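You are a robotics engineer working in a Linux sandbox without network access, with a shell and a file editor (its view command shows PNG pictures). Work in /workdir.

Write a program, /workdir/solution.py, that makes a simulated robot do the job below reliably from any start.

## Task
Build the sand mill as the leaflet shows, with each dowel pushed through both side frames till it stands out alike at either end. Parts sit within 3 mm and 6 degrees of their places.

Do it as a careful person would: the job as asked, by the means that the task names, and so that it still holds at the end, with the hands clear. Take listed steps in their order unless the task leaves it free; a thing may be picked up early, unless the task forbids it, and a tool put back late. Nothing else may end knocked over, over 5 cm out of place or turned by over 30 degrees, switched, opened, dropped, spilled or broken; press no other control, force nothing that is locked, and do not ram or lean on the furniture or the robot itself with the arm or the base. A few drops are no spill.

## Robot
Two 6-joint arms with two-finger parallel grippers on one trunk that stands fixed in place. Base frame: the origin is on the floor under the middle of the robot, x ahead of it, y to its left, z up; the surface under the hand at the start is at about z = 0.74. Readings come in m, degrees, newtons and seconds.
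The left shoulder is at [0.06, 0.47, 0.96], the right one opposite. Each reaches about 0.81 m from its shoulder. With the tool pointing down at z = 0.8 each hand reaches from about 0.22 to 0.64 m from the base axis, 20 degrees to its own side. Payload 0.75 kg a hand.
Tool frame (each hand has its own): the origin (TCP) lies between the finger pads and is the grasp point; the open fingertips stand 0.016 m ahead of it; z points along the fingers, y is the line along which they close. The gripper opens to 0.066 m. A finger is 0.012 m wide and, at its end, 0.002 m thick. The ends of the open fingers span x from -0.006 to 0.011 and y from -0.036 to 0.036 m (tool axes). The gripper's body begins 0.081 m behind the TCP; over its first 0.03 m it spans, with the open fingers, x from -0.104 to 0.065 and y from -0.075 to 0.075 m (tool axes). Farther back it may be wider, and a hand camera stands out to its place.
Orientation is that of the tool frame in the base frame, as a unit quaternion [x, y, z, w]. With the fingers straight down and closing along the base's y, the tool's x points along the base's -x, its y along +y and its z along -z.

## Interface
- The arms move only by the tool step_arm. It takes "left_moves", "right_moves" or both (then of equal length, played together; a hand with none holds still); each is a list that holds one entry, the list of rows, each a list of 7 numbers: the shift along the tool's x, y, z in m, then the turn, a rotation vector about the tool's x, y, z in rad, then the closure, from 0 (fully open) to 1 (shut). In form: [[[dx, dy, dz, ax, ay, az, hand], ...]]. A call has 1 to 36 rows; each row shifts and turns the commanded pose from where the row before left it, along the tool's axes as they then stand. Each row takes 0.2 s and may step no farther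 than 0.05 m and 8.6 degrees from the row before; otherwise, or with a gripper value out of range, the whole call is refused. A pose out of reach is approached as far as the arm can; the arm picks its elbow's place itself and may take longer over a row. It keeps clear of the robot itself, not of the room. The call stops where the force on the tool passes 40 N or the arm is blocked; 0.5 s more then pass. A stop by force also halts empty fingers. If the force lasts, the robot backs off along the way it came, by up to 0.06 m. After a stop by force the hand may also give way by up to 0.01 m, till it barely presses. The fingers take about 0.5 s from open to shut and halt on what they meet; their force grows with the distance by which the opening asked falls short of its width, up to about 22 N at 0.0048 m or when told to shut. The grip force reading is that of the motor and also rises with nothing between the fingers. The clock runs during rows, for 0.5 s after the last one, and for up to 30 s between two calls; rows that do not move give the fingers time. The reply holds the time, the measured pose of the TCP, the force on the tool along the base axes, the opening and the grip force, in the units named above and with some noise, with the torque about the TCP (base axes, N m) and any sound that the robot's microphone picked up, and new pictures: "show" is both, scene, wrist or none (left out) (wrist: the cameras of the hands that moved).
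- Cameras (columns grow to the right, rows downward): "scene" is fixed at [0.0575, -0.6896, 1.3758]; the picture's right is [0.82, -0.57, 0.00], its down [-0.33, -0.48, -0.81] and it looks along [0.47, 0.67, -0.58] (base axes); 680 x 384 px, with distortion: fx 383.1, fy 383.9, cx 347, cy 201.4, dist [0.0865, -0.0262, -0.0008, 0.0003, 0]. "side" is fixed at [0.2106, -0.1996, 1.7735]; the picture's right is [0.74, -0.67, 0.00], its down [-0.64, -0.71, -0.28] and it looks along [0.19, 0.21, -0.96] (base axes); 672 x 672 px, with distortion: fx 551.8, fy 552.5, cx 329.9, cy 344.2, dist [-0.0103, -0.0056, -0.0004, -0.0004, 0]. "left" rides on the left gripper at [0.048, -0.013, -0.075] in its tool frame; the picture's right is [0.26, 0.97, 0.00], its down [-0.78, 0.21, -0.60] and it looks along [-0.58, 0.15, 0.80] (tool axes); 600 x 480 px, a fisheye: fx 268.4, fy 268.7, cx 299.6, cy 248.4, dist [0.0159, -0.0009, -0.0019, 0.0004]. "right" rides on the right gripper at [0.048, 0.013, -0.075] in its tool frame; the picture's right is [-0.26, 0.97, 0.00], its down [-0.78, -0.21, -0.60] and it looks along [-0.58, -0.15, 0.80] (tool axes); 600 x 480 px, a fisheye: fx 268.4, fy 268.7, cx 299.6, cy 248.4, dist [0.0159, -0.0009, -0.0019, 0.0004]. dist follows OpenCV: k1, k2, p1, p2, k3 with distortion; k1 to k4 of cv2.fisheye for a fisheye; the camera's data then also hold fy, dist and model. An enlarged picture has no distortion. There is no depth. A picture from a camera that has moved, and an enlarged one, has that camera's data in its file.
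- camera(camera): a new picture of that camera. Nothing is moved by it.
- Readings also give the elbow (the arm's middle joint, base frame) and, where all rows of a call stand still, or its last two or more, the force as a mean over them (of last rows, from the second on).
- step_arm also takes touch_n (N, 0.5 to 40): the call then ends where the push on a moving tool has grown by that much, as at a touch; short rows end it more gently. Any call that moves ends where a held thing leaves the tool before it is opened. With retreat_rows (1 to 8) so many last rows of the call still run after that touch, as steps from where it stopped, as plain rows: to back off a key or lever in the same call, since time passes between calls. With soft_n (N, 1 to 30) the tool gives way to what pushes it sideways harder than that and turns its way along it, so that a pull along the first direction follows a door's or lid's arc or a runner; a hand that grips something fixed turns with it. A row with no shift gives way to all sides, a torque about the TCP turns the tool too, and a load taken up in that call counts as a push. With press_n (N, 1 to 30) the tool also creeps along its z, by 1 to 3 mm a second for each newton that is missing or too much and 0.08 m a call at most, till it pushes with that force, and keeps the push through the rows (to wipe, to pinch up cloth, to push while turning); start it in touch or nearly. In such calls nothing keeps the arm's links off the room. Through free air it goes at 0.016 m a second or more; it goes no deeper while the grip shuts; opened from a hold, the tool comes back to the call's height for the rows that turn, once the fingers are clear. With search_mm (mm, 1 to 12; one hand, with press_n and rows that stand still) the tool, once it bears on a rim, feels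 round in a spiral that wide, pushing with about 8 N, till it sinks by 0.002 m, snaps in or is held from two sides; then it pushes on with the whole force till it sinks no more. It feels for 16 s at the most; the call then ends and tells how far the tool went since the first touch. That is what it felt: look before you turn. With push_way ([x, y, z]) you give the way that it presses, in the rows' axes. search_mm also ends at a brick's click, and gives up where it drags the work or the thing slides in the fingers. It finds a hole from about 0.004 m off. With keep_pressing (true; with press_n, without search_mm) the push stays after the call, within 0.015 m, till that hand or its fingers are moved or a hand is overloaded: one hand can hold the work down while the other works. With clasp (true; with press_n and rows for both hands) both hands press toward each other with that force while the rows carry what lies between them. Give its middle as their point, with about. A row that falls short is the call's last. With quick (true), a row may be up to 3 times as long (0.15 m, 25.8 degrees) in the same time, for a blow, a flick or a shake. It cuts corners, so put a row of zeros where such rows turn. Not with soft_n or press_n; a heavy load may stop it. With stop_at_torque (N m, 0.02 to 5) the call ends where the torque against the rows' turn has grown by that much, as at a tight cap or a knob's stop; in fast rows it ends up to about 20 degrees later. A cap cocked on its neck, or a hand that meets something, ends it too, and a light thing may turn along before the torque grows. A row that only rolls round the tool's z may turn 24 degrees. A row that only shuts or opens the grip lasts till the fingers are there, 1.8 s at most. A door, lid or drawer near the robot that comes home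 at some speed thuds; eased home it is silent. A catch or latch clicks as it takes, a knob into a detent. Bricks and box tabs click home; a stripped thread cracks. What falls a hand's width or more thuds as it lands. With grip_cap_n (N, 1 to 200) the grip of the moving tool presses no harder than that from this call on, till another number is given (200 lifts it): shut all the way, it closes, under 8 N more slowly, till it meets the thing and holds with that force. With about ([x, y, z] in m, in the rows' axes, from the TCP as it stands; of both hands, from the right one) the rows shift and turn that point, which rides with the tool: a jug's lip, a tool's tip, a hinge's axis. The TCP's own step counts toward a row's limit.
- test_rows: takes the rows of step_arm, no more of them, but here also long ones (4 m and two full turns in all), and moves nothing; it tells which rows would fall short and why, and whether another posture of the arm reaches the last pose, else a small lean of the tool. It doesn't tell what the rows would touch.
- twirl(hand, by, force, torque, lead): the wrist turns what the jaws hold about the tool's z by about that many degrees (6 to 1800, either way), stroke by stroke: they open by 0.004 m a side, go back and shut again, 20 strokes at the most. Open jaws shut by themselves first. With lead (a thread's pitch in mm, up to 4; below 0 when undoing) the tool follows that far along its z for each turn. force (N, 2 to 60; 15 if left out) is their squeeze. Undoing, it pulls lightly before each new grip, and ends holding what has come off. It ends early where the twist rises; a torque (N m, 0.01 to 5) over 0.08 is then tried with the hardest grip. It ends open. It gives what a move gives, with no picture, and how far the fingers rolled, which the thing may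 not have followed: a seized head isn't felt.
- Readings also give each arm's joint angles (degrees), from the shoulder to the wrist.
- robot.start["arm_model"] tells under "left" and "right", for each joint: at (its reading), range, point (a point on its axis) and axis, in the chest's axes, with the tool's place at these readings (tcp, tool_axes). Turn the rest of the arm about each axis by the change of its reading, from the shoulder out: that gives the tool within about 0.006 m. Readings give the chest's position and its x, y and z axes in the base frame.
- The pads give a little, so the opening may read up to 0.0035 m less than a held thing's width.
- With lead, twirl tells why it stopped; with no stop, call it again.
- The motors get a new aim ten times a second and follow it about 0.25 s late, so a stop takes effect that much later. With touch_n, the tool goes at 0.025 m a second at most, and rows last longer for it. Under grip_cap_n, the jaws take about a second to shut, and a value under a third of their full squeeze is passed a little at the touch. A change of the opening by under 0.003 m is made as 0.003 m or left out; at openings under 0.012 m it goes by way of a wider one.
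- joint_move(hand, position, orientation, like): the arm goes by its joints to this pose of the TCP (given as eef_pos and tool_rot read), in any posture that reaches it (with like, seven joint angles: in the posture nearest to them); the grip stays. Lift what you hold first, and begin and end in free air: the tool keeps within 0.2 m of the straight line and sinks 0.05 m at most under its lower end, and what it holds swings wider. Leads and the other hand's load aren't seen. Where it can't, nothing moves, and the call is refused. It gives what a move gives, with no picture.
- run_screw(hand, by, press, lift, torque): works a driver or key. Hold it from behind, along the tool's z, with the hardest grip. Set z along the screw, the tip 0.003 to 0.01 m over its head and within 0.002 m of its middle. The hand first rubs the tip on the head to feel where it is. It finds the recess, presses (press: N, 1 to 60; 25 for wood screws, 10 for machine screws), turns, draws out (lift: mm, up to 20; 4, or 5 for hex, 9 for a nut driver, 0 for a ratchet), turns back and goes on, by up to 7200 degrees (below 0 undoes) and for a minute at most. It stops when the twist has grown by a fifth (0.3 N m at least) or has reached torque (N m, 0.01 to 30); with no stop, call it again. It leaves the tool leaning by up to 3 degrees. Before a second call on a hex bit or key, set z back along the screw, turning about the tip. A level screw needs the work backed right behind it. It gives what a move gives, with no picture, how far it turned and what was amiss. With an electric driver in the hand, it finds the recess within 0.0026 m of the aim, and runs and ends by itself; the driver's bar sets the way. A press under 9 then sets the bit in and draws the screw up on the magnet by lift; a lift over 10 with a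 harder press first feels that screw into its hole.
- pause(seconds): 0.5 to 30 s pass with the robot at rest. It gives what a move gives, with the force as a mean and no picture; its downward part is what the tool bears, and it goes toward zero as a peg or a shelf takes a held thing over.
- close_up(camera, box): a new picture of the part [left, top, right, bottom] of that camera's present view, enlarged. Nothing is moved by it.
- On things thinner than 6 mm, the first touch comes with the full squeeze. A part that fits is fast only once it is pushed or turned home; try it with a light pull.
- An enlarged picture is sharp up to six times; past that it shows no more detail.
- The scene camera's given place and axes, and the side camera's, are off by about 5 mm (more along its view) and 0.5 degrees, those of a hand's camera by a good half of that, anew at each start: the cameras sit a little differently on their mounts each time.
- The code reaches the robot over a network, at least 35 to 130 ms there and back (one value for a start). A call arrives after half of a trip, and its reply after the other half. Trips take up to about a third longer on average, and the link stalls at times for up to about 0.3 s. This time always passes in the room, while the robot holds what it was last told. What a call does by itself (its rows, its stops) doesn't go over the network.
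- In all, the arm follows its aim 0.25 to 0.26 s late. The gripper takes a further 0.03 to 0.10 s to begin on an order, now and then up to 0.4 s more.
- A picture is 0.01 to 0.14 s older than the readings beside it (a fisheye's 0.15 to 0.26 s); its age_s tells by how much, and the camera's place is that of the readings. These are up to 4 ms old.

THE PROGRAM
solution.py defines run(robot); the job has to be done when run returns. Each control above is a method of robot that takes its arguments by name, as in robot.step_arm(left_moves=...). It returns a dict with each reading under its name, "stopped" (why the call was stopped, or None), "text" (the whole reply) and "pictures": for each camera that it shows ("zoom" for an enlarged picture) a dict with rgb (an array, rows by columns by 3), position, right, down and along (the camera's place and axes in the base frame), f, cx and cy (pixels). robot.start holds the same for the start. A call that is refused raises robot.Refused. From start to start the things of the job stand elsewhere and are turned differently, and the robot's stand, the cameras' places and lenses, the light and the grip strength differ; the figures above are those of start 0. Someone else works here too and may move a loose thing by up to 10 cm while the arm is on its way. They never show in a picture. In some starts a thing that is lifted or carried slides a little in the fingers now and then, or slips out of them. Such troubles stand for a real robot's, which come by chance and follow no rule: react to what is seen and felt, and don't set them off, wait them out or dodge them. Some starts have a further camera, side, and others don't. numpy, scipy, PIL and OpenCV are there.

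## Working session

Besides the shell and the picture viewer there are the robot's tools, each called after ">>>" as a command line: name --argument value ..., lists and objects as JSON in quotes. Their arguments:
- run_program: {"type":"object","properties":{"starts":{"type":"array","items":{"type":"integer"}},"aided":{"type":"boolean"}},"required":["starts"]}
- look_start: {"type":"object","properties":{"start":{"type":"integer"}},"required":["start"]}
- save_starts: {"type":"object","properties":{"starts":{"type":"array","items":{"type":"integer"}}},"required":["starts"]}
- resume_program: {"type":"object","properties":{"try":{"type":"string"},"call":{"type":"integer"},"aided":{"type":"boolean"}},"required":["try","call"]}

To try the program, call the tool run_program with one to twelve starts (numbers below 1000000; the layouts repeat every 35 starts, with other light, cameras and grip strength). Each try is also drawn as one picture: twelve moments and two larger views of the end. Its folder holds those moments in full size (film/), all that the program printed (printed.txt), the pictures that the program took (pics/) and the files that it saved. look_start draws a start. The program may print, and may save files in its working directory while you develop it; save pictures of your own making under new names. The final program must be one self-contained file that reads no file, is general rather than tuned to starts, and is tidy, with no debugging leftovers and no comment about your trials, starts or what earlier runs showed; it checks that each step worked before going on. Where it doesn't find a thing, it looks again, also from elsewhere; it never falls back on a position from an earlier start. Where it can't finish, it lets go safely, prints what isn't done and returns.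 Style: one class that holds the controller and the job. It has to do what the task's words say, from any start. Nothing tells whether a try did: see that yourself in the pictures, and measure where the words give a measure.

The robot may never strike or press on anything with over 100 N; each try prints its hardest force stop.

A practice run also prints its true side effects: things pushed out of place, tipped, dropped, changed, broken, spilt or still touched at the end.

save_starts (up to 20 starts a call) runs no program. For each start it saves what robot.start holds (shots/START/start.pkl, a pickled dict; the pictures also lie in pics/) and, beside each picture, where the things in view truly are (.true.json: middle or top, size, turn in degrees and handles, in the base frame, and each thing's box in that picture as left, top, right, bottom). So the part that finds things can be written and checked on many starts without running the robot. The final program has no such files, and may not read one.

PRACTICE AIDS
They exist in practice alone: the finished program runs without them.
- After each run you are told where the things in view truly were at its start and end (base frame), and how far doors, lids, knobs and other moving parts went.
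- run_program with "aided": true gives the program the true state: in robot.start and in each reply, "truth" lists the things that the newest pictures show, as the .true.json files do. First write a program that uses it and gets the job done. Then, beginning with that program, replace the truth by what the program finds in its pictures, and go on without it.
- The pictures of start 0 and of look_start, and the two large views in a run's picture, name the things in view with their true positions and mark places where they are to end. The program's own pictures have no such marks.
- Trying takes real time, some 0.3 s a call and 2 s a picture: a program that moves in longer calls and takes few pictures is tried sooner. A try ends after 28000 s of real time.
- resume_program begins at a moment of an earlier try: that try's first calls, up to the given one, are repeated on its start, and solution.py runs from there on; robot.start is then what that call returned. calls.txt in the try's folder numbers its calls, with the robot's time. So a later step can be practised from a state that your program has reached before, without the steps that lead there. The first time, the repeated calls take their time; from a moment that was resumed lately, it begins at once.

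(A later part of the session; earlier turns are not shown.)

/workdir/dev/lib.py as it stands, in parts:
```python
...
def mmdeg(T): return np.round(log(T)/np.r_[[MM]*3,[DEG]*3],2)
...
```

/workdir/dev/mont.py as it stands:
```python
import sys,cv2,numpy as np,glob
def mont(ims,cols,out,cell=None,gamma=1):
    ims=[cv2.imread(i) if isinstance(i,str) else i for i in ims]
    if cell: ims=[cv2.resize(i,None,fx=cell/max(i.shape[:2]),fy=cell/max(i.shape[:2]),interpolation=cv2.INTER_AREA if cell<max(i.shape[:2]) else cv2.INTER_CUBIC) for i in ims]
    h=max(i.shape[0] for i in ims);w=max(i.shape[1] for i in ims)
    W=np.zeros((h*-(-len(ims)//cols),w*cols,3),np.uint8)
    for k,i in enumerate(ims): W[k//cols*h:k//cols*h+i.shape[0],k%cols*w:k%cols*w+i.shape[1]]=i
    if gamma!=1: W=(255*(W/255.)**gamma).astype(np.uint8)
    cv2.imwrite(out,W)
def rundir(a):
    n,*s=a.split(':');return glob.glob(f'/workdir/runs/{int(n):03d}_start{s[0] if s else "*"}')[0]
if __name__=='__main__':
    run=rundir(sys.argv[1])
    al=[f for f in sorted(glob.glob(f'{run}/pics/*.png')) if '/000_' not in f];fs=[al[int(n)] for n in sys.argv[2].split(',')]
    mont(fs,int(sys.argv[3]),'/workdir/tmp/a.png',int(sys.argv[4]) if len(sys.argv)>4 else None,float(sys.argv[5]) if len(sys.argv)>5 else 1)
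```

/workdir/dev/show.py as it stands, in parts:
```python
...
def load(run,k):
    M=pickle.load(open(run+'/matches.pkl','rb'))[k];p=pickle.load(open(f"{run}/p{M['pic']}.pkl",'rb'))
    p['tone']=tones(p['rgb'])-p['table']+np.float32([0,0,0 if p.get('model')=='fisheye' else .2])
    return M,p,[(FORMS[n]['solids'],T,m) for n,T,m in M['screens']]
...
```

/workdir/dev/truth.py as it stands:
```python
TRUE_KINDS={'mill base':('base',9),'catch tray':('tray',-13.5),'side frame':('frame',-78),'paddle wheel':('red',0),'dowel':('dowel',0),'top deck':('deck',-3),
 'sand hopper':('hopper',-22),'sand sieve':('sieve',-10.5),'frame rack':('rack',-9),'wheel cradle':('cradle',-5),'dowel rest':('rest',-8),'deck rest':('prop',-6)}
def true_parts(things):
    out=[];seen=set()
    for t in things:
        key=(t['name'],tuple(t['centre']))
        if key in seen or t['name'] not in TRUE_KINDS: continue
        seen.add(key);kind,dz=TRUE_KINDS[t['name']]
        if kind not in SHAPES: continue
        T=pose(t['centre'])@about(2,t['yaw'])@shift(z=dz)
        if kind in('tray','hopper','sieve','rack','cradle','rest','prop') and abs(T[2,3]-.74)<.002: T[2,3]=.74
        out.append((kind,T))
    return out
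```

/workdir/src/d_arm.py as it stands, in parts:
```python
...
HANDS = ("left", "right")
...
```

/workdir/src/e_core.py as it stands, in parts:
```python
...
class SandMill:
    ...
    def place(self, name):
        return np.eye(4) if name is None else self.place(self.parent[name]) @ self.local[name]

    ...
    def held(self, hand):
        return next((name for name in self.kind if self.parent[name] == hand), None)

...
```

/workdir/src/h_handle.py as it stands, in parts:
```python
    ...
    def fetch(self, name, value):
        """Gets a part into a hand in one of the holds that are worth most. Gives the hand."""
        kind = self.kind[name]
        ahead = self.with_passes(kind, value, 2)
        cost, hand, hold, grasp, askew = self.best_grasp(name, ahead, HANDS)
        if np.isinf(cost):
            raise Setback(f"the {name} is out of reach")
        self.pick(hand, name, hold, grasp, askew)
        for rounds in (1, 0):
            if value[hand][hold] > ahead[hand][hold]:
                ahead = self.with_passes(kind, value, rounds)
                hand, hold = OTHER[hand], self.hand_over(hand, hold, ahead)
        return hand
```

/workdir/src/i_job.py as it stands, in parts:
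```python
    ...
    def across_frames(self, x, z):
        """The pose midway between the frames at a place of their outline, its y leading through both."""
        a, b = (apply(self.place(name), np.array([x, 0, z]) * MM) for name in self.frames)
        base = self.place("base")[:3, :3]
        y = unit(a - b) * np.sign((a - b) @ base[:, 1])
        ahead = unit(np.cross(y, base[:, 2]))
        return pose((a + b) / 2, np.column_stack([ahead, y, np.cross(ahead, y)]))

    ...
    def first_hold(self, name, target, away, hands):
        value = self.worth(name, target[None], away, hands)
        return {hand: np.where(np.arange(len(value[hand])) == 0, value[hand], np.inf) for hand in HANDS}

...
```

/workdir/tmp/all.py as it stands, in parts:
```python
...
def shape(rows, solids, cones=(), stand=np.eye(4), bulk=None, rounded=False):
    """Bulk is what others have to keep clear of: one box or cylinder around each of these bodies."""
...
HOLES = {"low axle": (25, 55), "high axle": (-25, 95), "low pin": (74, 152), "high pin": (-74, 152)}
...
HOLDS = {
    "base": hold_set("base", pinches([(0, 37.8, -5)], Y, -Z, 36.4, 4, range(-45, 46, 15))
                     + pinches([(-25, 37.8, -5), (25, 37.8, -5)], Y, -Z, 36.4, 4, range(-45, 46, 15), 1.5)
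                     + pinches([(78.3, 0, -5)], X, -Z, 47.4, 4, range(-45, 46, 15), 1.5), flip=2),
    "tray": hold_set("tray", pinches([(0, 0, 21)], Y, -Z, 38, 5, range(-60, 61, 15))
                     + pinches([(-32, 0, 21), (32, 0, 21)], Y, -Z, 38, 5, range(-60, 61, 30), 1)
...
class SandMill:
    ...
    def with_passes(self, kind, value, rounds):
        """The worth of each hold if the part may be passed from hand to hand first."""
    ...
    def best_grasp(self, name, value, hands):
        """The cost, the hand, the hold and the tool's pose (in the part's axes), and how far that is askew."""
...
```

```bash
cd /workdir && cat dev/harness.py dev/x_job.py dev/build.py dev/lib.py dev/log.sh dev/show.py; ls runs | tail -12
```

```text
import pickle, os, sys, time, json, traceback
sys.path[:0]=['/workdir','/workdir/dev']
exec(open('/workdir/dev/truth.py').read())
np.set_printoptions(precision=2,suppress=True,linewidth=200)
def mmdeg(T): return np.round(log(T)/np.r_[[MM]*3,[DEG]*3],1)
class Spy:
    def __init__(s,r): s.r=r;s.start=r.start;s.Refused=r.Refused;s.n=0;s.pic=0;s.t=0;s.truth=[]
    def __getattr__(s,k):
        f=getattr(s.r,k)
        def g(**a):
            s.n+=1;out=f(**a);s.t=out.get('t',s.t)
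            if out.get('pictures'): s.pic+=1;s.truth=out.get('truth',[])
            if k in('step_arm','joint_move'):
                extra=[l for l in out['text'].split('\n') if not l.startswith(('t:','left_','right_','chest','truth','left joints','right joints')) and l.strip()]
                if extra or out['stopped']: say('  TEXT',out['stopped'],' | '.join(extra)[:300])
            return out
        return g
LOG=open('log.txt','w');SPY=None;MATCHES=[]
def say(*a):
    print(f'[{SPY.n} {SPY.t:.0f}s]',*a,file=LOG,flush=True)
def wrap(name,after=None):
    f=getattr(SandMill,name)
    def g(self,*a,**k):
        say(name,*[x for x in a if isinstance(x,(str,int,np.integer,list))and len(str(x))<60]);t=time.process_time()
        out=f(self,*a,**k)
        if after: after(self,out,*a,**k)
        return out
    setattr(SandMill,name,g)
def state(self,out,hand,*a,**k):
    say('   ->',hand,'tcp',self.place(hand)[:3,3]/MM,'open %.1f'%self.opening[hand],'F',self.reply[hand+'_ft_force'],'grip',self.reply[hand+'_finger_force'])
for _n in('go','watch','pick','check_hold','let_go','hand_over','fetch','line_up','seat','axle','pin'): wrap(_n)
for _n in('grip','press'): wrap(_n,state)
_trim=SandMill.trim
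def trim(self,hand,T,*a,**k):
    d=mmdeg(inv(T)@self.place(hand));_trim(self,hand,T,*a,**k);say('  trim',hand,d,'->',mmdeg(inv(T)@self.place(hand)))
SandMill.trim=trim
_match=SandMill.match
def match(self,picture,name):
    cam=picture['hand']+' camera';guess=inv(self.place(cam))@self.place(name);doubt=self.doubt(name,cam)+MODEL_ERROR
    screens=self.screens(picture['hand'],self.place(cam),but=[name])
    out=_match(self,picture,name);f=self.last_fit
    key=(SPY.pic,)
    if not os.path.exists(f'p{SPY.pic}.pkl'): pickle.dump({k:v for k,v in picture.items() if k!='tone'}|{'table':self.table_tone[picture['hand']]},open(f'p{SPY.pic}.pkl','wb'))
    MATCHES.append(dict(pic=SPY.pic,name=name,kind=self.kind[name],guess=guess,doubt=doubt,out=out,pose=f and f['pose'],
        screens=[(next(k for k,v in FORMS.items() if v['solids'] is s),T,m) for s,T,m in screens]))
    say(f"  m{len(MATCHES)-1} p{SPY.pic} {picture['hand'][0]}{'' if picture.get('model')=='fisheye' else 'z'} {name}: {out}",*([f"{'WIDE' if f.get('wide') else ''} sh {f['share']:.2f} n {f['count']} sur {f.get('surprise',0):.0f}",mmdeg(inv(guess)@f['pose'])] if f else []))
    return out
SandMill.match=match
FORMS=dict(SHAPES,f1=FINGERS[1],f2=FINGERS[-1],pl=PALMS['left'],pr=PALMS['right'],link=LINK)
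SERVO=[]
_send=SandMill.send
def send(self,aims):
    before=dict(self.q);_send(self,aims)
    for h,p in aims.items(): SERVO.append(dict(n=SPY.n,hand=h,q0=before[h],q1=self.q[h],aims=backward(p),load=self.held(h),by=[f.name for f in traceback.extract_stack() if f.name in('trim','line','go','press','set_opening','send')][0]))
SandMill.send=send
def save(m,tag):
    pickle.dump(({k:v for k,v in m.__dict__.items() if k not in('robot','last_fit')},SPY.n,tag),open(f'state_{tag}.pkl','wb'));print('saved',tag,'call',SPY.n,'t',SPY.t);say('SAVED',tag)
def start_number(): return int(os.getcwd().split('start')[-1].split('_')[0])
def begin(robot):
    global SPY
    SPY=Spy(robot)
    if robot.start['t']>0:
        d,SPY.n,tag=pickle.load(open(open('/workdir/tmp/resume.txt').read().strip(),'rb'))
        m=SandMill.__new__(SandMill);m.__dict__.update(d);m.robot=SPY;m.take(robot.start)
        return m,tag
    return SandMill(SPY),None
def steps(m,tag,todo):
    names=[n for n,_ in todo]
    try:
        for n,f in todo[names.index(tag)+1 if tag else 0:]:
            f();save(m,n)
    except Exception as e:
        print('FAILED',repr(e));say(traceback.format_exc())
    pickle.dump(MATCHES,open('matches.pkl','wb'));pickle.dump(SERVO,open('servo.pkl','wb'))
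def truth_init(m):
    import tools_layout
    d=os.getcwd();os.chdir('/workdir');P=true_parts(tools_layout.things(int(d.split('start')[-1].split('_')[0])%35));os.chdir(d);n={}
    for kind,T in P:
        n[kind]=n.get(kind,0)+1
        m.add(kind+(f' {n[kind]}' if kind in('frame','dowel','red') else ''),None,T,spread((1,1,.3),(.3,.3,1)),kind)

def status(m):
    B=inv(m.place('base'));out=[]
    for n,k in m.kind.items():
        if m.carried_by(m.parent[n],'base'):
            T=B@m.place(n);out.append(f"{n} {np.round(T[:3,3]/MM,1)}"+(f" lean {-np.degrees(T[1,2]):.1f}" if k=='frame' else ''))
    say('STATUS',*out[1:])
    t=m.robot.camera(camera='scene').get('truth') or [];b=[x for x in t if x['name']=='mill base']
    if b:
        Bt=inv(pose(b[0]['centre'])@about(2,b[0]['yaw'])@shift(z=9))
        say('TRUTH',*[f"{x['name'][-5:]} {np.round(apply(Bt,x['centre'])/MM)}"+(f" t{x['tilt']}" if 'frame' in x['name'] else '') for x in t if x is not b[0] and 'tray' not in x['name'] and np.abs(apply(Bt,x['centre'])[:2]).max()<.08])
exec(open('/workdir/dev/harness.py').read())
def run(robot):
    m,tag=begin(robot)
    def init():
        truth_init(m)
        for h in HANDS: m.go(h,m.parked(h))
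        for h in HANDS:
            m.watch(h,m.place('base')[:3,3],['base']);m.look(h,'base',close=True);m.go(h,m.parked(h))
        m.frames=['frame 1','frame 2']
    def wheels():
        for n in('red 1','red 2'):
            h='right';m.watch(h,m.place(n)[:3,3],[n]);p=m.develop(h,m.robot.camera(camera=h)['pictures'][h]);R=[]
            for k in('red','yellow'):
                for a in(0,15,30):
                    f=fit(p,SHAPES[k],inv(m.place(h+' camera'))@m.place(n)@about(1,a),spread(2,(1,8,1)));R.append((f['share'],k,a,f['pose']))
            _,k,a,T=max(R,key=lambda r:r[0]);del m.kind[n];m.add(k,None,m.place(h+' camera')@T,spread(2,3),k);m.look(h,k,close=True)
    B=lambda T:(lambda:m.place('base')@T)
    steps(m,tag,[('init',init),
      ('tray',lambda:m.seat('tray',B(shift(z=-12)),12,['base'],'base')),
      ('f1',lambda:m.seat('frame 2',B(shift(y=25)),11,['base'],'base')),
      ('f2',lambda:m.seat('frame 1',B(shift(y=-25)),11,['base'],'base')),
      ('wheels',wheels),
      ('a1',lambda:m.axle('yellow','dowel 1','low axle','right')),
      ('a2',lambda:m.axle('red','dowel 2','high axle','right')),
      ('deck',lambda:m.seat('deck',lambda:m.across_frames(0,140),27,m.frames,'base')),
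      ('p1',lambda:m.pin('dowel 3','low pin')),
      ('p2',lambda:m.pin('dowel 4','high pin')),
      ('hopper',lambda:m.seat('hopper',lambda:m.place('deck')@shift(-14,0,-6),12,['deck'],'deck')),
      ('sieve',lambda:m.seat('sieve',lambda:m.place('hopper')@shift(z=37),7,['deck','hopper'],'hopper')),
      ])
"""build.py [extra dev file]: concatenates src/*.py (and an experiment that overrides run) into solution.py"""
import sys,glob
s=''.join(open(f).read() for f in sorted(glob.glob('/workdir/src/*.py')))
for f in sys.argv[1:]: s+='\n\n'+open(f).read()
open('/workdir/solution.py','w').write(s)
compile(s,'solution.py','exec');print(len(s.splitlines()),'lines')
import sys,glob,pickle,time
sys.path.insert(0,'/workdir/dev');sys.path.insert(0,'/workdir')
open('/workdir/tmp/all.py','w').write(''.join(open(_f).read() for _f in sorted(glob.glob('/workdir/src/*.py'))))
exec(compile(open('/workdir/tmp/all.py').read(),'/workdir/tmp/all.py','exec'))
np.set_printoptions(precision=4,suppress=True,linewidth=200)
from mont import mont
def cam_T(p): return pose(p['position'],Rotation.from_matrix(np.array([p['right'],p['down'],p['along']]).T).as_matrix())
def mmdeg(T): return np.round(log(T)/np.r_[[MM]*3,[DEG]*3],2)
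def draw(pic,items,scale=2,crop=True):
    im=cv2.resize(pic['rgb'][:,:,::-1],None,fx=scale,fy=scale,interpolation=cv2.INTER_CUBIC);al=[]
    for sh,T,hide in items:
        m=marks(pic,sh,T,hide,10000)
        if m is None: continue
        for u,n in zip(m['pixel'],m['normal']):
            c=(u+.5)*scale-.5;t=np.array([-n[1],n[0]])*2
            cv2.line(im,tuple(((c-t)*16).astype(int)),tuple(((c+t)*16).astype(int)),(255,0,255),1,cv2.LINE_AA,4);al.append(c)
    if crop and al:
        a=np.maximum(np.min(al,0)-30,0).astype(int);b=(np.max(al,0)+30).astype(int);im=im[a[1]:b[1],a[0]:b[0]]
    return im
exec(open('/workdir/dev/truth.py').read())
from tools_layout import things as layout_things
class FakeRobot:
    def __init__(s,start): s.start=start
def set_q(m,q,opening):
    for h in HANDS:
        block=m.block[h];keep=np.exp(-np.abs(q[h]-m.q[h]).sum()/0.8)
        m.cover[block]*=keep;m.cover[:,block]*=keep
        m.loosen(h,(1-keep**2)*spread(.35,.1)+spread(.05,.015));m.local[h]=exp(keep*log(m.local[h]))
        m.local[h+' arm']=forward(q[h]+m.offsets[h]);m.q[h]=q[h];m.opening[h]=opening[h]
def fake(s):
    m=SandMill(FakeRobot(pickle.load(open(f'/workdir/shots/{s}/start.pkl','rb'))));n={}
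    for kind,T in true_parts(layout_things(s)):
        n[kind]=n.get(kind,0)+1
        m.add(kind+(f' {n[kind]}' if kind in('frame','dowel','red') else ''),None,T,spread(.5,.5),kind)
    return m
#!/bin/bash
# log.sh RUN[:START] from_call to_call [grep]
d=$(python3 -c "import sys;sys.path.insert(0,'/workdir/dev');from mont import rundir;print(rundir('$1'))")
grep -v "joints allow" $d/log.txt | awk -v a=${2:-0} -v b=${3:-99999} '{if(substr($1,1,1)=="["){n=substr($1,2)+0}; if(n>=a&&n<=b)print}' | sed -E 's/^\[([0-9]+) [0-9]+s\]/\1/; s/  */ /g; s/\[ /[/g; s/-?0\.([] ])/0\1/g; s/: True//; s/ sur / s/; s/ n / n/; s/ sh / /' | grep -E "${4:-.}" | grep -vE "^[0-9]+ go " | cut -c1-170
"""show.py RUN[:START] m1,m2,.. cols [cell]: overlays of logged matches (guess yellow, fit magenta) -> tmp/a.png"""
import sys
exec(open('/workdir/dev/lib.py').read())
from mont import rundir
FORMS=dict(SHAPES,f1=FINGERS[1],f2=FINGERS[-1],pl=PALMS['left'],pr=PALMS['right'],link=LINK)
def load(run,k):
    M=pickle.load(open(run+'/matches.pkl','rb'))[k];p=pickle.load(open(f"{run}/p{M['pic']}.pkl",'rb'))
    p['tone']=tones(p['rgb'])-p['table']+np.float32([0,0,0 if p.get('model')=='fisheye' else .2])
    return M,p,[(FORMS[n]['solids'],T,m) for n,T,m in M['screens']]
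if __name__=='__main__':
    run=rundir(sys.argv[1]);ims=[]
    for k in sys.argv[2].split(','):
        M,p,scr=load(run,int(k.strip('gwr')));T=M['guess'] if 'g' in k or M['pose'] is None else M['pose']
        im=draw(p,[] if 'r' in k else [(SHAPES[M['kind']],T,scr)],2,'w' not in k).copy();cv2.putText(im,k,(5,25),0,.9,(0,255,0),2);ims.append(im)
    mont(ims,int(sys.argv[3]),'/workdir/tmp/a.png',int(sys.argv[4]) if len(sys.argv)>4 else 600,.8)
015_start7
015_start8
015_start9
016_start3
017_start3
018_start3
018_start8
019_start3
020_start3
021_start3
022_start3
023_start3
```

```bash
cd /workdir && dev/log.sh 23 50 260 | grep -vE "creep|trim" | head -230
```

```text
53 m0 p1 l frame 2 0.74 n253 s2 [-3.4 0.6 -0.2 0.2 0.1 0.4]
56 m1 p2 l frame 2 0.78 n258 s8 [-0.7 -0.3 -0.7 -0.1 -0.4 0.2]
58 -> left tcp [561.78 275.27 860.6 ] open 5.3 F [0.8, -0.2, -0.1] grip 26.2
59 check_hold left 2 3
60 m2 p3 l frame 2 0.85 n113 s2 [-1.2 0.4 2.9 0.3 0.5 -0.6]
63 check_hold left
64 m3 p4 l frame 2 0.84 n111 s0 [-0.2 -0.3 -0.2 -0.1 0.1 0.2]
64 watch right ['frame 2', 'base']
66 m4 p5 r base 0.77 n176 s2 [-0.1 -1.3 -0.2 -0.1 0.1 0 ]
66 m5 p5 r frame 2 0.82 n273 s18 [1.6 1.9 -1.5 1.4 -0.5 0.2]
66 line_up left 17 ['base']
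68 m6 p6 r base 0.77 n192 s1 [-0.1 -0.2 0 -0.1 0 0 ]
68 m7 p6 r frame 2 0.82 n277 s2 [0.1 0 0 0.3 0 -0.2]
69 m8 p7 l base 0.72 n92 s6 [1.2 -0.2 -0.6 0.2 -0.3 0.1]
69 m9 p7 l frame 2 0.86 n113 s2 [-0.2 0 0.3 -0.2 0 0.1]
69 lined up 2.3017241887796462 (np.float64(2.0971482386441145), np.float64(21.176951487049568))
71 m10 p8 r base 0.74 n159 s1 [-0.1 -0.1 0 0 0 0 ]
71 m11 p8 r frame 2 0.71 n281 s0 [0.3 0 0.1 0.1 -0.1 0 ]
72 m12 p9 l base 0.64 n94 s3 [0.2 -0.1 -0.4 0.2 0.1 0 ]
72 m13 p9 l frame 2 0.84 n115 s2 [-0.2 0 0.3 -0.1 -0.1 0 ]
72 lined up 0.8969242803691774 (np.float64(0.7042212442341556), np.float64(14.784904980703061))
81 press left
83 -> left tcp [348.2 -49.79 860.3 ] open 5.3 F [0.8, -0.6, -0.4] grip 25.5
84 m14 p10 l base 0.73 n94 s3 [0.9 -0.2 -0.3 0.2 0.1 0 ]
84 m15 p10 l frame 2 0.85 n114 s1 [-0.8 0.2 1.3 0 0.4 0.1]
85 m16 p11 r base 0.78 n138 s3 [-0.6 0.3 0.2 0 0.1 0 ]
85 m17 p11 r frame 2 0.78 n248 s14 [1.3 -0.1 -2. -0.1 -1. -0.3]
85 let_go left base
93 m18 p12 r base 0.74 n146 s0 [-0.1 -0.1 0.1 0 0 0 ]
93 m19 p12 r frame 2 0.79 n287 s1 [0 0.1 -0.2 0 -1. -0.5]
93 STATUS frame 2 [0 25.1 -0.2] lean -0.0
94 TRUTH frame [1. 25. 78.] t0
94 SAVED f1
94 seat frame 1 11 ['base'] base
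94 fetch frame 1
94 pick left frame 1 12
94 grip left frame 1 12
98 m20 p14 l frame 1 0.76 n260 s1 [0.5 -0.9 -0.4 -0.2 0.1 0.3]
99 m21 p15 lz frame 1 0.88 n293 s5 [-0.4 -0.5 -0.5 0 0.3 0 ]
102 m22 p16 l frame 1 0.81 n272 s2 [0.2 0.4 -0.4 0.1 -0.1 0.1]
106 -> left tcp [614.01 340.56 880.99] open 5.0 F [-0.1, 0.0, -0.3] grip 25.6
107 check_hold left 2 3
108 m23 p17 l frame 1 0.73 n179 s0 [0.1 0.2 0.2 0.2 0 0 ]
112 check_hold left
113 m24 p18 l frame 1 0.72 n178 s8 [3.4 1.1 -0.6 0.3 -0.4 0.2]
113 watch right ['frame 1', 'base']
115 m25 p19 r base 0.69 n111 s1 [-1.2 0.6 0.5 0.1 0.2 0 ]
115 m26 p19 r frame 1 0.83 n460 s12 [1.8 0.1 -0.1 -0.6 -0.8 -0.3]
116 m27 p20 rz base 0.79 n148 s3 [-0.3 0 0.4 0.1 0 0 ]
116 line_up left 17 ['base']
118 m28 p21 r base 0.69 n143 s2 [0 -0.2 -0.1 0 0 0 ]
118 m29 p21 r frame 1 0.84 n474 s2 [0.2 -0.1 -0.4 -0.2 -0.1 -0.1]
119 m30 p22 l base 0.91 n16 s0 [0 0.1 0 0 0 0 ]
119 m31 p22 l frame 1 0.66 n180 s1 [0.1 -0.1 0 0.1 0.1 0.1]
119 lined up 4.00829962028077 (np.float64(3.896864603378889), np.float64(14.996186920340104))
121 m32 p23 r base 0.68 n126 s1 [0 -0.2 -0.1 0 0 0 ]
121 m33 p23 r frame 1 0.81 n470 s1 [-0.3 0 0.2 -0.1 -0.1 -0.1]
122 m34 p24 l base 0.51 n51 s1 [0.1 0.3 0 0 0 -0.1]
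122 m35 p24 l frame 1 0.68 n180 s1 [0.2 -0.2 -0.1 0 0.1 0.1]
122 lined up 4.261423590373123 (np.float64(4.265109302530313), np.float64(21.637356212733437))
124 m36 p25 r base 0.73 n104 s1 [-0.1 -0.2 -0.1 0 0 0 ]
124 m37 p25 r frame 1 0.81 n475 s0 [-0.3 -0.1 -0.1 -0.1 0 -0.1]
125 m38 p26 l base 0.72 n32 s1 [0.1 0.2 0 0 0 0.1]
125 m39 p26 l frame 1 0.68 n180 s1 [0.1 -0.1 -0.1 0 0.1 0.1]
125 lined up 1.9729539706257442 (np.float64(2.1400146361531656), np.float64(17.274763807970995))
135 press left
137 -> left tcp [278.35 -100 884.12] open 5.0 F [-0.4, 1.6, -2.0] grip 26.2
138 m40 p27 l base WIDE 0.70 n28 s0 [-0.3 0.2 0 0 0 0 ]
138 m41 p27 l frame 1 0.73 n178 s1 [-0.6 0.6 -0.3 0.2 0.3 0.4]
139 m42 p28 r base 0.80 n85 s0 [0 -0.2 -0.1 0.1 0 0 ]
139 m43 p28 r frame 1 0.81 n476 s1 [0.2 0.3 0 0 -0.1 -0.1]
139 let_go left base
145 m44 p29 r base 0.85 n89 s0 [0 0 0 0.1 0 0 ]
145 m45 p29 r frame 1 0.79 n456 s0 [0 -0.2 -0.5 -0.1 -0.1 -0.1]
146 m46 p30 rz base 0.89 n94 s3 [0 0.3 0.3 0 0 0 ]
146 STATUS frame 1 [0 -25.3 -0.6] lean -0.1 frame 2 [0.1 25.1 -0.3] lean -0.1
147 TRUTH frame [0 -25. 78.] t0 frame [1. 25. 78.] t0
147 SAVED f2
147 watch right ['red 1']
152 m47 p33 r yellow 0.77 n133 s0 [-0.2 0.2 0.3 -0.4 0 0.1]
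153 m48 p34 rz yellow 0.71 n168 s9 [-0.5 -0.1 0.7 0.5 0.3 0 ]
153 watch right ['red 2']
157 m49 p36 r red 0.74 n104 s0 [0.6 -0.1 1. -0.2 -0.4 0.5]
158 m50 p37 rz red 0.66 n145 s13 [0.8 -0.7 -0.2 0.2 -0.3 0.2]
158 SAVED wheels
158 axle yellow dowel 1 low axle right
158 fetch dowel 1
158 pick right dowel 1 6
160 grip right dowel 1 6
164 m51 p38 r dowel 1 0.84 n110 s2 [1.9 0.3 -0.5 0 0 0.6]
165 m52 p39 rz dowel 1 0.86 n111 s3 [-0.2 0.2 0.4 0 0 0.1]
168 m53 p40 r dowel 1 0.85 n108 s1 [0.4 0 0.1 0 0 0 ]
170 -> right tcp [284.56 -216.07 766.13] open 8.6 F [0.4, 0.3, 0.3] grip 26.3
171 check_hold right 2 3
172 m54 p41 r dowel 1 0.88 n66 s0 [0.1 0 0.6 -0.4 0 0 ]
172 hand_over right 6
174 check_hold right
175 m55 p42 r dowel 1 0.88 n66 s0 [0 0 -0.2 -0.1 0 -0.1]
175 grip left dowel 1 0
178 m56 p43 l dowel 1 0.89 n79 s4 [-0.1 2.3 1.3 0.4 -0.2 -0.1]
179 m57 p44 lz dowel 1 0.87 n82 s4 [0.2 0 0.3 0 0 0.2]
182 m58 p45 l dowel 1 0.85 n80 s2 [0.2 0.1 0.5 0.1 0 0.1]
184 -> left tcp [366.91 -38.26 1019.71] open 8.9 F [0.1, 0.0, -0.5] grip 26.0
186 check_hold left 2 4
187 m59 p46 l dowel 1 0.82 n86 s3 [1.2 3.7 -0.5 -0.6 0 -1.5]
187 fetch yellow
187 pick left yellow 0
187 grip left yellow 0
188 TEXT None heard: thud, thud
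190 m60 p47 l yellow 0.82 n71 s9 [2.1 0.6 1.2 -0.2 0 -0.2]
191 m61 p48 lz yellow 0.76 n87 s15 [-0.1 0.2 0.4 -0.6 0.4 -0.3]
194 m62 p49 l yellow 0.81 n81 s3 [0.3 -0.2 -0.3 0 0 0 ]
196 -> left tcp [439.96 38.82 800.49] open 39.3 F [1.8, -2.5, -0.1] grip 26.2
197 check_hold left 2 3
198 m63 p50 l dowel 1: False 0.00 n67 s0 [-0.4 0.1 0.2 0.1 0 0.4]
198 Traceback (most recent call last):
 File "<string>", line 71, in steps
 File "solution.py", line 1542, in <lambda>
 ('a1',lambda:m.axle('yellow','dowel 1','low axle','right')),
 ~~~~~~^^^^^^^^^^^^^^^^^^^^^^^^^^^^^^^^^^^^^^^
 File "<string>", line 25, in g
 File "solution.py", line 1452, in axle
 self.fetch(wheel, self.first_hold(wheel, target(), 0.06 * Z, [holder]))
 ~~~~~~~~~~^^^^^^^^^^^^^^^^^^^^^^^^^^^^^^^^^^^^^^^^^^^^^^^^^^^^^^^^^^^^^
 File "<string>", line 25, in g
 File "solution.py", line 1336, in fetch
 self.pick(hand, name, hold, grasp, askew)
 ~~~~~~~~~^^^^^^^^^^^^^^^^^^^^^^^^^^^^^^^^
 File "<string>", line 25, in g
 File "solution.py", line 1282, in pick
 self.check_hold(hand, 2, 3)
 ~~~~~~~~~~~~~~~^^^^^^^^^^^^
 File "<string>", line 25, in g
 File "solution.py", line 1273, in check_hold
 raise Setback(f"the {name} has slipped")
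<run_path>.Setback: the dowel 1 has slipped
```

```bash
cd /workdir
cat > tmp/q1.py <<'E'
exec(open('/workdir/dev/lib.py').read())
d,n,tag=pickle.load(open('/workdir/runs/023_start3/state_wheels.pkl','rb'))
m=SandMill.__new__(SandMill);m.__dict__.update(d)
for n in m.kind: print(n,mmdeg(m.place(n)))
T=m.across_frames(*HOLES['low axle'])
for w in('yellow','red'):
  v=m.first_hold(w,T,0.06*Z,['right']);print(v,HOLDS[w]['cost'])
  print(m.with_passes(w,v,2))
  for h in HANDS:
    z={k:np.where(np.arange(len(v[k]))==0,0,np.inf) for k in HANDS}
    print(w,h,m.best_grasp(w,z,[h])[:3],m.best_grasp(w,{k:0*np.arange(len(v[k])) for k in HANDS},[h])[:3])
E
python3 tmp/q1.py
```

```text
base [362.21 -74.95 757.96  -0.11   0.24  -0.48]
tray [362.08 -74.79 745.53  -0.45   0.23  -0.47]
frame 1 [ 361.96 -100.24  757.43   -0.24    0.16   -0.51]
frame 2 [362.52 -49.82 757.62  -0.17  -0.7   -1.02]
dowel 1 [ 269. -219.  755.    0.    0.  -75.]
dowel 2 [ 280. -261.  755.    0.    0.  -75.]
dowel 3 [ 292. -304.  755.    0.    0.  -75.]
dowel 4 [ 303. -346.  755.    0.    0.  -75.]
deck [ 524. -309.  752.    0.    0.  -69.]
hopper [ 364.  425.  740.   -0.   -0. -180.]
sieve [ 441.  375.  740.   -0.   -0. -111.]
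rest [ 286. -282.  740.    0.    0.  -75.]
cradle [ 405. -270.  740.    0.    0.  -90.]
rack [589. 260. 740.   0.   0. -89.]
yellow [438.83  38.4  767.17  -0.34  -0.04 -66.06]
red [567.31 -92.4  768.67  -0.29   0.33  70.05]
{'left': array([inf, inf, inf, inf, inf, inf, inf]), 'right': array([0.1788,    inf,    inf,    inf,    inf,    inf,    inf])} [0. 1. 1. 1. 1. 1. 1.]
{'left': array([4.8891, 5.0603, 5.0603, 4.9725, 5.0316, 4.9687, 4.9958]), 'right': array([0.1788, 9.7705, 9.7705, 9.6828, 9.7418, 9.6789, 9.706 ])}
yellow left (np.float64(0.009510152480467072), 'left', np.int64(0)) (np.float64(0.009510152480467072), 'left', np.int64(0))
yellow right (np.float64(6.701260169051764), 'right', np.int64(0)) (np.float64(1.321898463361902), 'right', np.int64(5))
{'left': array([inf, inf, inf, inf, inf, inf, inf]), 'right': array([0.1788,    inf,    inf,    inf,    inf,    inf,    inf])} [0. 1. 1. 1. 1. 1. 1.]
{'left': array([4.8891, 5.0603, 5.0603, 4.9725, 5.0316, 4.9687, 4.9958]), 'right': array([0.1788, 9.7705, 9.7705, 9.6828, 9.7418, 9.6789, 9.706 ])}
red left (inf, None, None) (inf, None, None)
red right (np.float64(0.05166016547267149), 'right', np.int64(0)) (np.float64(0.05166016547267149), 'right', np.int64(0))
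```

View /workdir/tmp/layouts.png

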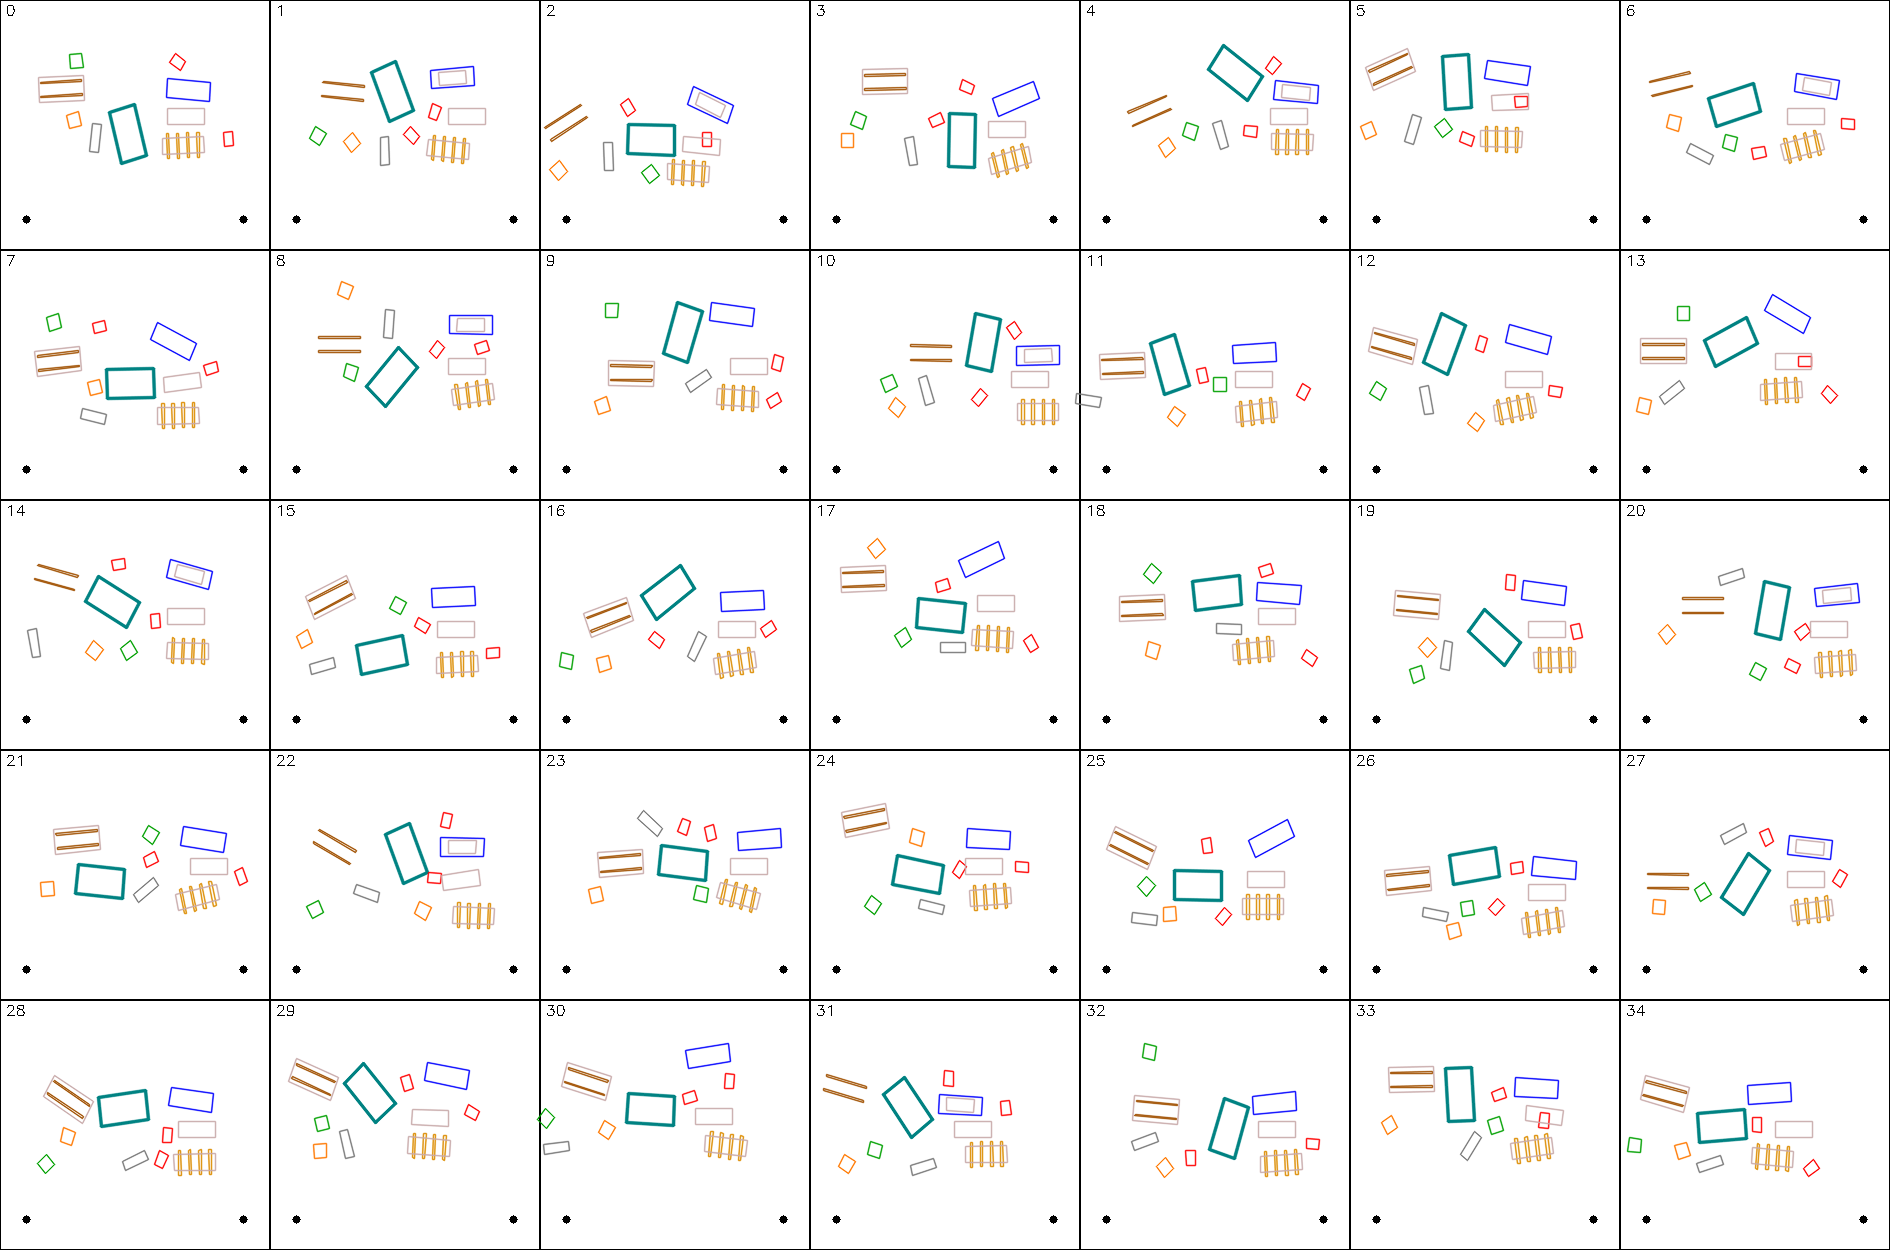

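```bash
cd /workdir && python3 - <<'E'
p='src/h_handle.py';s=open(p).read()
s=s.replace('''        kind = self.kind[name]
        ahead = self.with_passes(kind, value, 2)
        cost, hand, hold, grasp, askew = self.best_grasp(name, ahead, HANDS)
''','''        kind, free = self.kind[name], [hand for hand in HANDS if not self.held(hand)]
        ahead = self.with_passes(kind, value, 2 * (len(free) - 1))
        cost, hand, hold, grasp, askew = self.best_grasp(name, ahead, free)
''')
open(p,'w').write(s)
E
python3 dev/build.py dev/x_job.py; echo /workdir/runs/023_start3/state_wheels.pkl > tmp/resume.txt
```

```text
1549 lines
```

>>> resume_program --try "023_start3" --call 158 --aided true

```text
start 3: the program ran to its end; ended at 302 s after 39 calls; force stops 0; side effects: sand mill yellow wheel is still touched; sand mill dowel is still touched; picture: runs/024_start3/film.png
truly, at the start (base frame, m): mill base middle [0.363, -0.075, 0.749], turned -1.0 degrees; catch tray middle [0.322, 0.147, 0.753], turned 10.0 degrees; side frame middle [0.616, 0.26, 0.836], turned -89.0 degrees; side frame middle [0.562, 0.259, 0.836], turned -89.0 degrees; paddle wheel middle [0.442, 0.037, 0.768], turned -67.0 degrees; paddle wheel middle [0.568, -0.096, 0.768], turned 69.0 degrees; dowel middle [0.269, -0.219, 0.755], turned -75.0 degrees; dowel middle [0.28, -0.261, 0.755], turned -75.0 degrees; dowel middle [0.292, -0.304, 0.755], turned -75.0 degrees; dowel middle [0.303, -0.346, 0.755], turned -75.0 degrees; top deck middle [0.524, -0.309, 0.755], turned -69.0 degrees; sand hopper middle [0.364, 0.425, 0.762], turned -180.0 degrees; sand sieve middle [0.441, 0.375, 0.75], turned -111.0 degrees; dowel rest middle [0.286, -0.282, 0.748], turned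 -75.0 degrees; wheel cradle middle [0.405, -0.27, 0.745], turned -90.0 degrees; frame rack middle [0.589, 0.26, 0.749], turned -89.0 degrees
truly, at the end (base frame, m): mill base middle [0.363, -0.076, 0.749], turned -1.0 degrees; catch tray middle [0.363, -0.076, 0.759], turned -1.0 degrees; side frame middle [0.359, -0.104, 0.847], turned -1.0 degrees; side frame middle [0.364, -0.051, 0.836], turned -1.0 degrees; paddle wheel middle [0.444, 0.038, 0.768], turned -66.0 degrees; paddle wheel middle [0.568, -0.096, 0.768], turned 69.0 degrees; dowel middle [0.286, 0.538, 1.103], turned 26.0 degrees; dowel middle [0.28, -0.262, 0.755], turned -75.0 degrees; dowel middle [0.292, -0.305, 0.755], turned -75.0 degrees; dowel middle [0.303, -0.347, 0.755], turned -75.0 degrees; top deck middle [0.524, -0.309, 0.755], turned -69.0 degrees; sand hopper middle [0.364, 0.425, 0.762], turned -180.0 degrees; sand sieve middle [0.441, 0.375, 0.75], turned -111.0 degrees; frame rack middle [0.589, 0.26, 0.749], turned -89.0 degrees; wheel cradle middle [0.405, -0.27, 0.745], turned -90.0 degrees; leaflet middle [0.767, 0.06, 0.873], turned -87.0 degrees
FAILED Setback('the fingers missed the yellow')
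```

```bash
cd /workdir && dev/log.sh 24 186 260 | head -60
```

```text
186 check_hold left 2 4
187 m8 p9 l dowel 1 0.83 n87 s2 [1.3 3.2 -0.4 -0.6 0 -1.5]
187 fetch yellow
187 pick right yellow 0
188 grip right yellow 0
191 m9 p10 r yellow 0.76 n112 s0 [-0.1 -0.2 0 0 -0.1 0 ]
192 m10 p11 rz yellow 0.50 n151 s4 [-0.5 0 -0.3 0.1 0.2 0 ]
195 m11 p12 r yellow 0.73 n115 s2 [-0.1 0.3 0.2 0 -0.1 0 ]
196 trim right [0.2 0.5 -19.5 0 0.1 0 ] -> [-0.4 -0.5 0.2 0 0.2 0.1]
197 Traceback (most recent call last):
 File "<string>", line 71, in steps
 File "solution.py", line 1542, in <lambda>
 ('a1',lambda:m.axle('yellow','dowel 1','low axle','right')),
 ~~~~~~^^^^^^^^^^^^^^^^^^^^^^^^^^^^^^^^^^^^^^^
 File "<string>", line 25, in g
 File "solution.py", line 1452, in axle
 self.fetch(wheel, self.first_hold(wheel, target(), 0.06 * Z, [holder]))
 ~~~~~~~~~~^^^^^^^^^^^^^^^^^^^^^^^^^^^^^^^^^^^^^^^^^^^^^^^^^^^^^^^^^^^^^
 File "<string>", line 25, in g
 File "solution.py", line 1336, in fetch
 self.pick(hand, name, hold, grasp, askew)
 ~~~~~~~~~^^^^^^^^^^^^^^^^^^^^^^^^^^^^^^^^
 File "<string>", line 25, in g
 File "solution.py", line 1277, in pick
 self.grip(hand, name, hold, grasp, askew)
 ~~~~~~~~~^^^^^^^^^^^^^^^^^^^^^^^^^^^^^^^^
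 File "<string>", line 25, in g
 File "solution.py", line 1262, in grip
 raise Setback(f"the fingers missed the {name}")
<run_path>.Setback: the fingers missed the yellow
```

View /workdir/runs/024_start3/film.png

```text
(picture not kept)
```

```bash
cd /workdir && ls runs/024_start3/film runs/024_start3/pics | head -50; sed -n 155,200p runs/024_start3/calls.txt | cut -c1-150; python3 - <<'E'
import json,glob
for f in sorted(glob.glob('runs/024_start3/pics/*.true.json')):
    t=json.load(open(f));t=t if isinstance(t,list) else t.get('things',t)
    print(f[-26:],[(x['centre'],x.get('tilt')) for x in t if x['name']=='side frame'])
E
```

```text
runs/024_start3/film:
00_80s.png
01_92s.png
02_107s.png
03_123s.png
04_137s.png
05_157s.png
06_166s.png
07_193s.png
08_216s.png
09_244s.png
10_273s.png
11_302s.png

runs/024_start3/pics:
190_zoom.json
190_zoom.png
197_right.json
197_right.png
198_zoom.json
198_zoom.png
201_right.json
201_right.png
206_right.json
206_right.png
209_right.json
209_right.png
213_left.json
213_left.png
214_zoom.json
214_zoom.png
217_left.json
217_left.png
222_left.json
222_left.png
227_right.json
227_right.png
228_zoom.json
228_zoom.png
231_right.json
231_right.png
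155 232.9 s step_arm
156 233.0 s camera
157 233.2 s camera
158 233.3 s close_up
159 237.1 s step_arm
160 244.1 s step_arm
161 245.0 s step_arm
162 248.0 s step_arm
163 250.6 s step_arm
164 250.7 s camera
165 250.8 s close_up
166 251.8 s step_arm
167 253.6 s step_arm
168 253.7 s camera
169 255.3 s step_arm
170 256.7 s step_arm
171 259.1 s step_arm
172 259.2 s camera
173 261.7 s step_arm
174 264.7 s step_arm
175 264.8 s camera
176 266.4 s step_arm
177 273.0 s step_arm
178 273.1 s camera
179 273.2 s close_up
180 274.8 s step_arm
181 276.6 s step_arm
182 276.6 s camera
183 278.3 s step_arm
184 279.7 s step_arm
185 280.9 s step_arm
186 282.9 s step_arm
187 283.0 s camera
188 289.7 s step_arm
189 290.7 s step_arm
190 295.9 s step_arm
191 296.0 s camera
192 296.1 s close_up
193 297.2 s step_arm
194 299.0 s step_arm
195 299.1 s camera
196 300.8 s step_arm
197 302.2 s step_arm
```

```bash
cd /workdir && cat > tmp/q2.py <<'E'
import cv2,numpy as np
ims=[]
for f in('09_244s','10_273s','11_302s'):
    im=cv2.imread(f'runs/024_start3/film/{f}.png');print(im.shape)
    h,w=im.shape[:2];c=im[int(h*.15):int(h*.7),int(w*.38):int(w*.75)];ims.append(cv2.resize(c,None,fx=2.4,fy=2.4,interpolation=cv2.INTER_CUBIC))
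r=[cv2.resize(cv2.imread(f'runs/024_start3/pics/{f}.png'),(ims[0].shape[1],480)) for f in('209_right','213_left','227_right')]
a=np.vstack([np.hstack(ims),np.hstack(r)]);cv2.imwrite('tmp/a.png',(255*(a/255)**.7).astype(np.uint8))
E
python3 tmp/q2.py
```

```text
(400, 640, 3)
(400, 640, 3)
(400, 640, 3)
```

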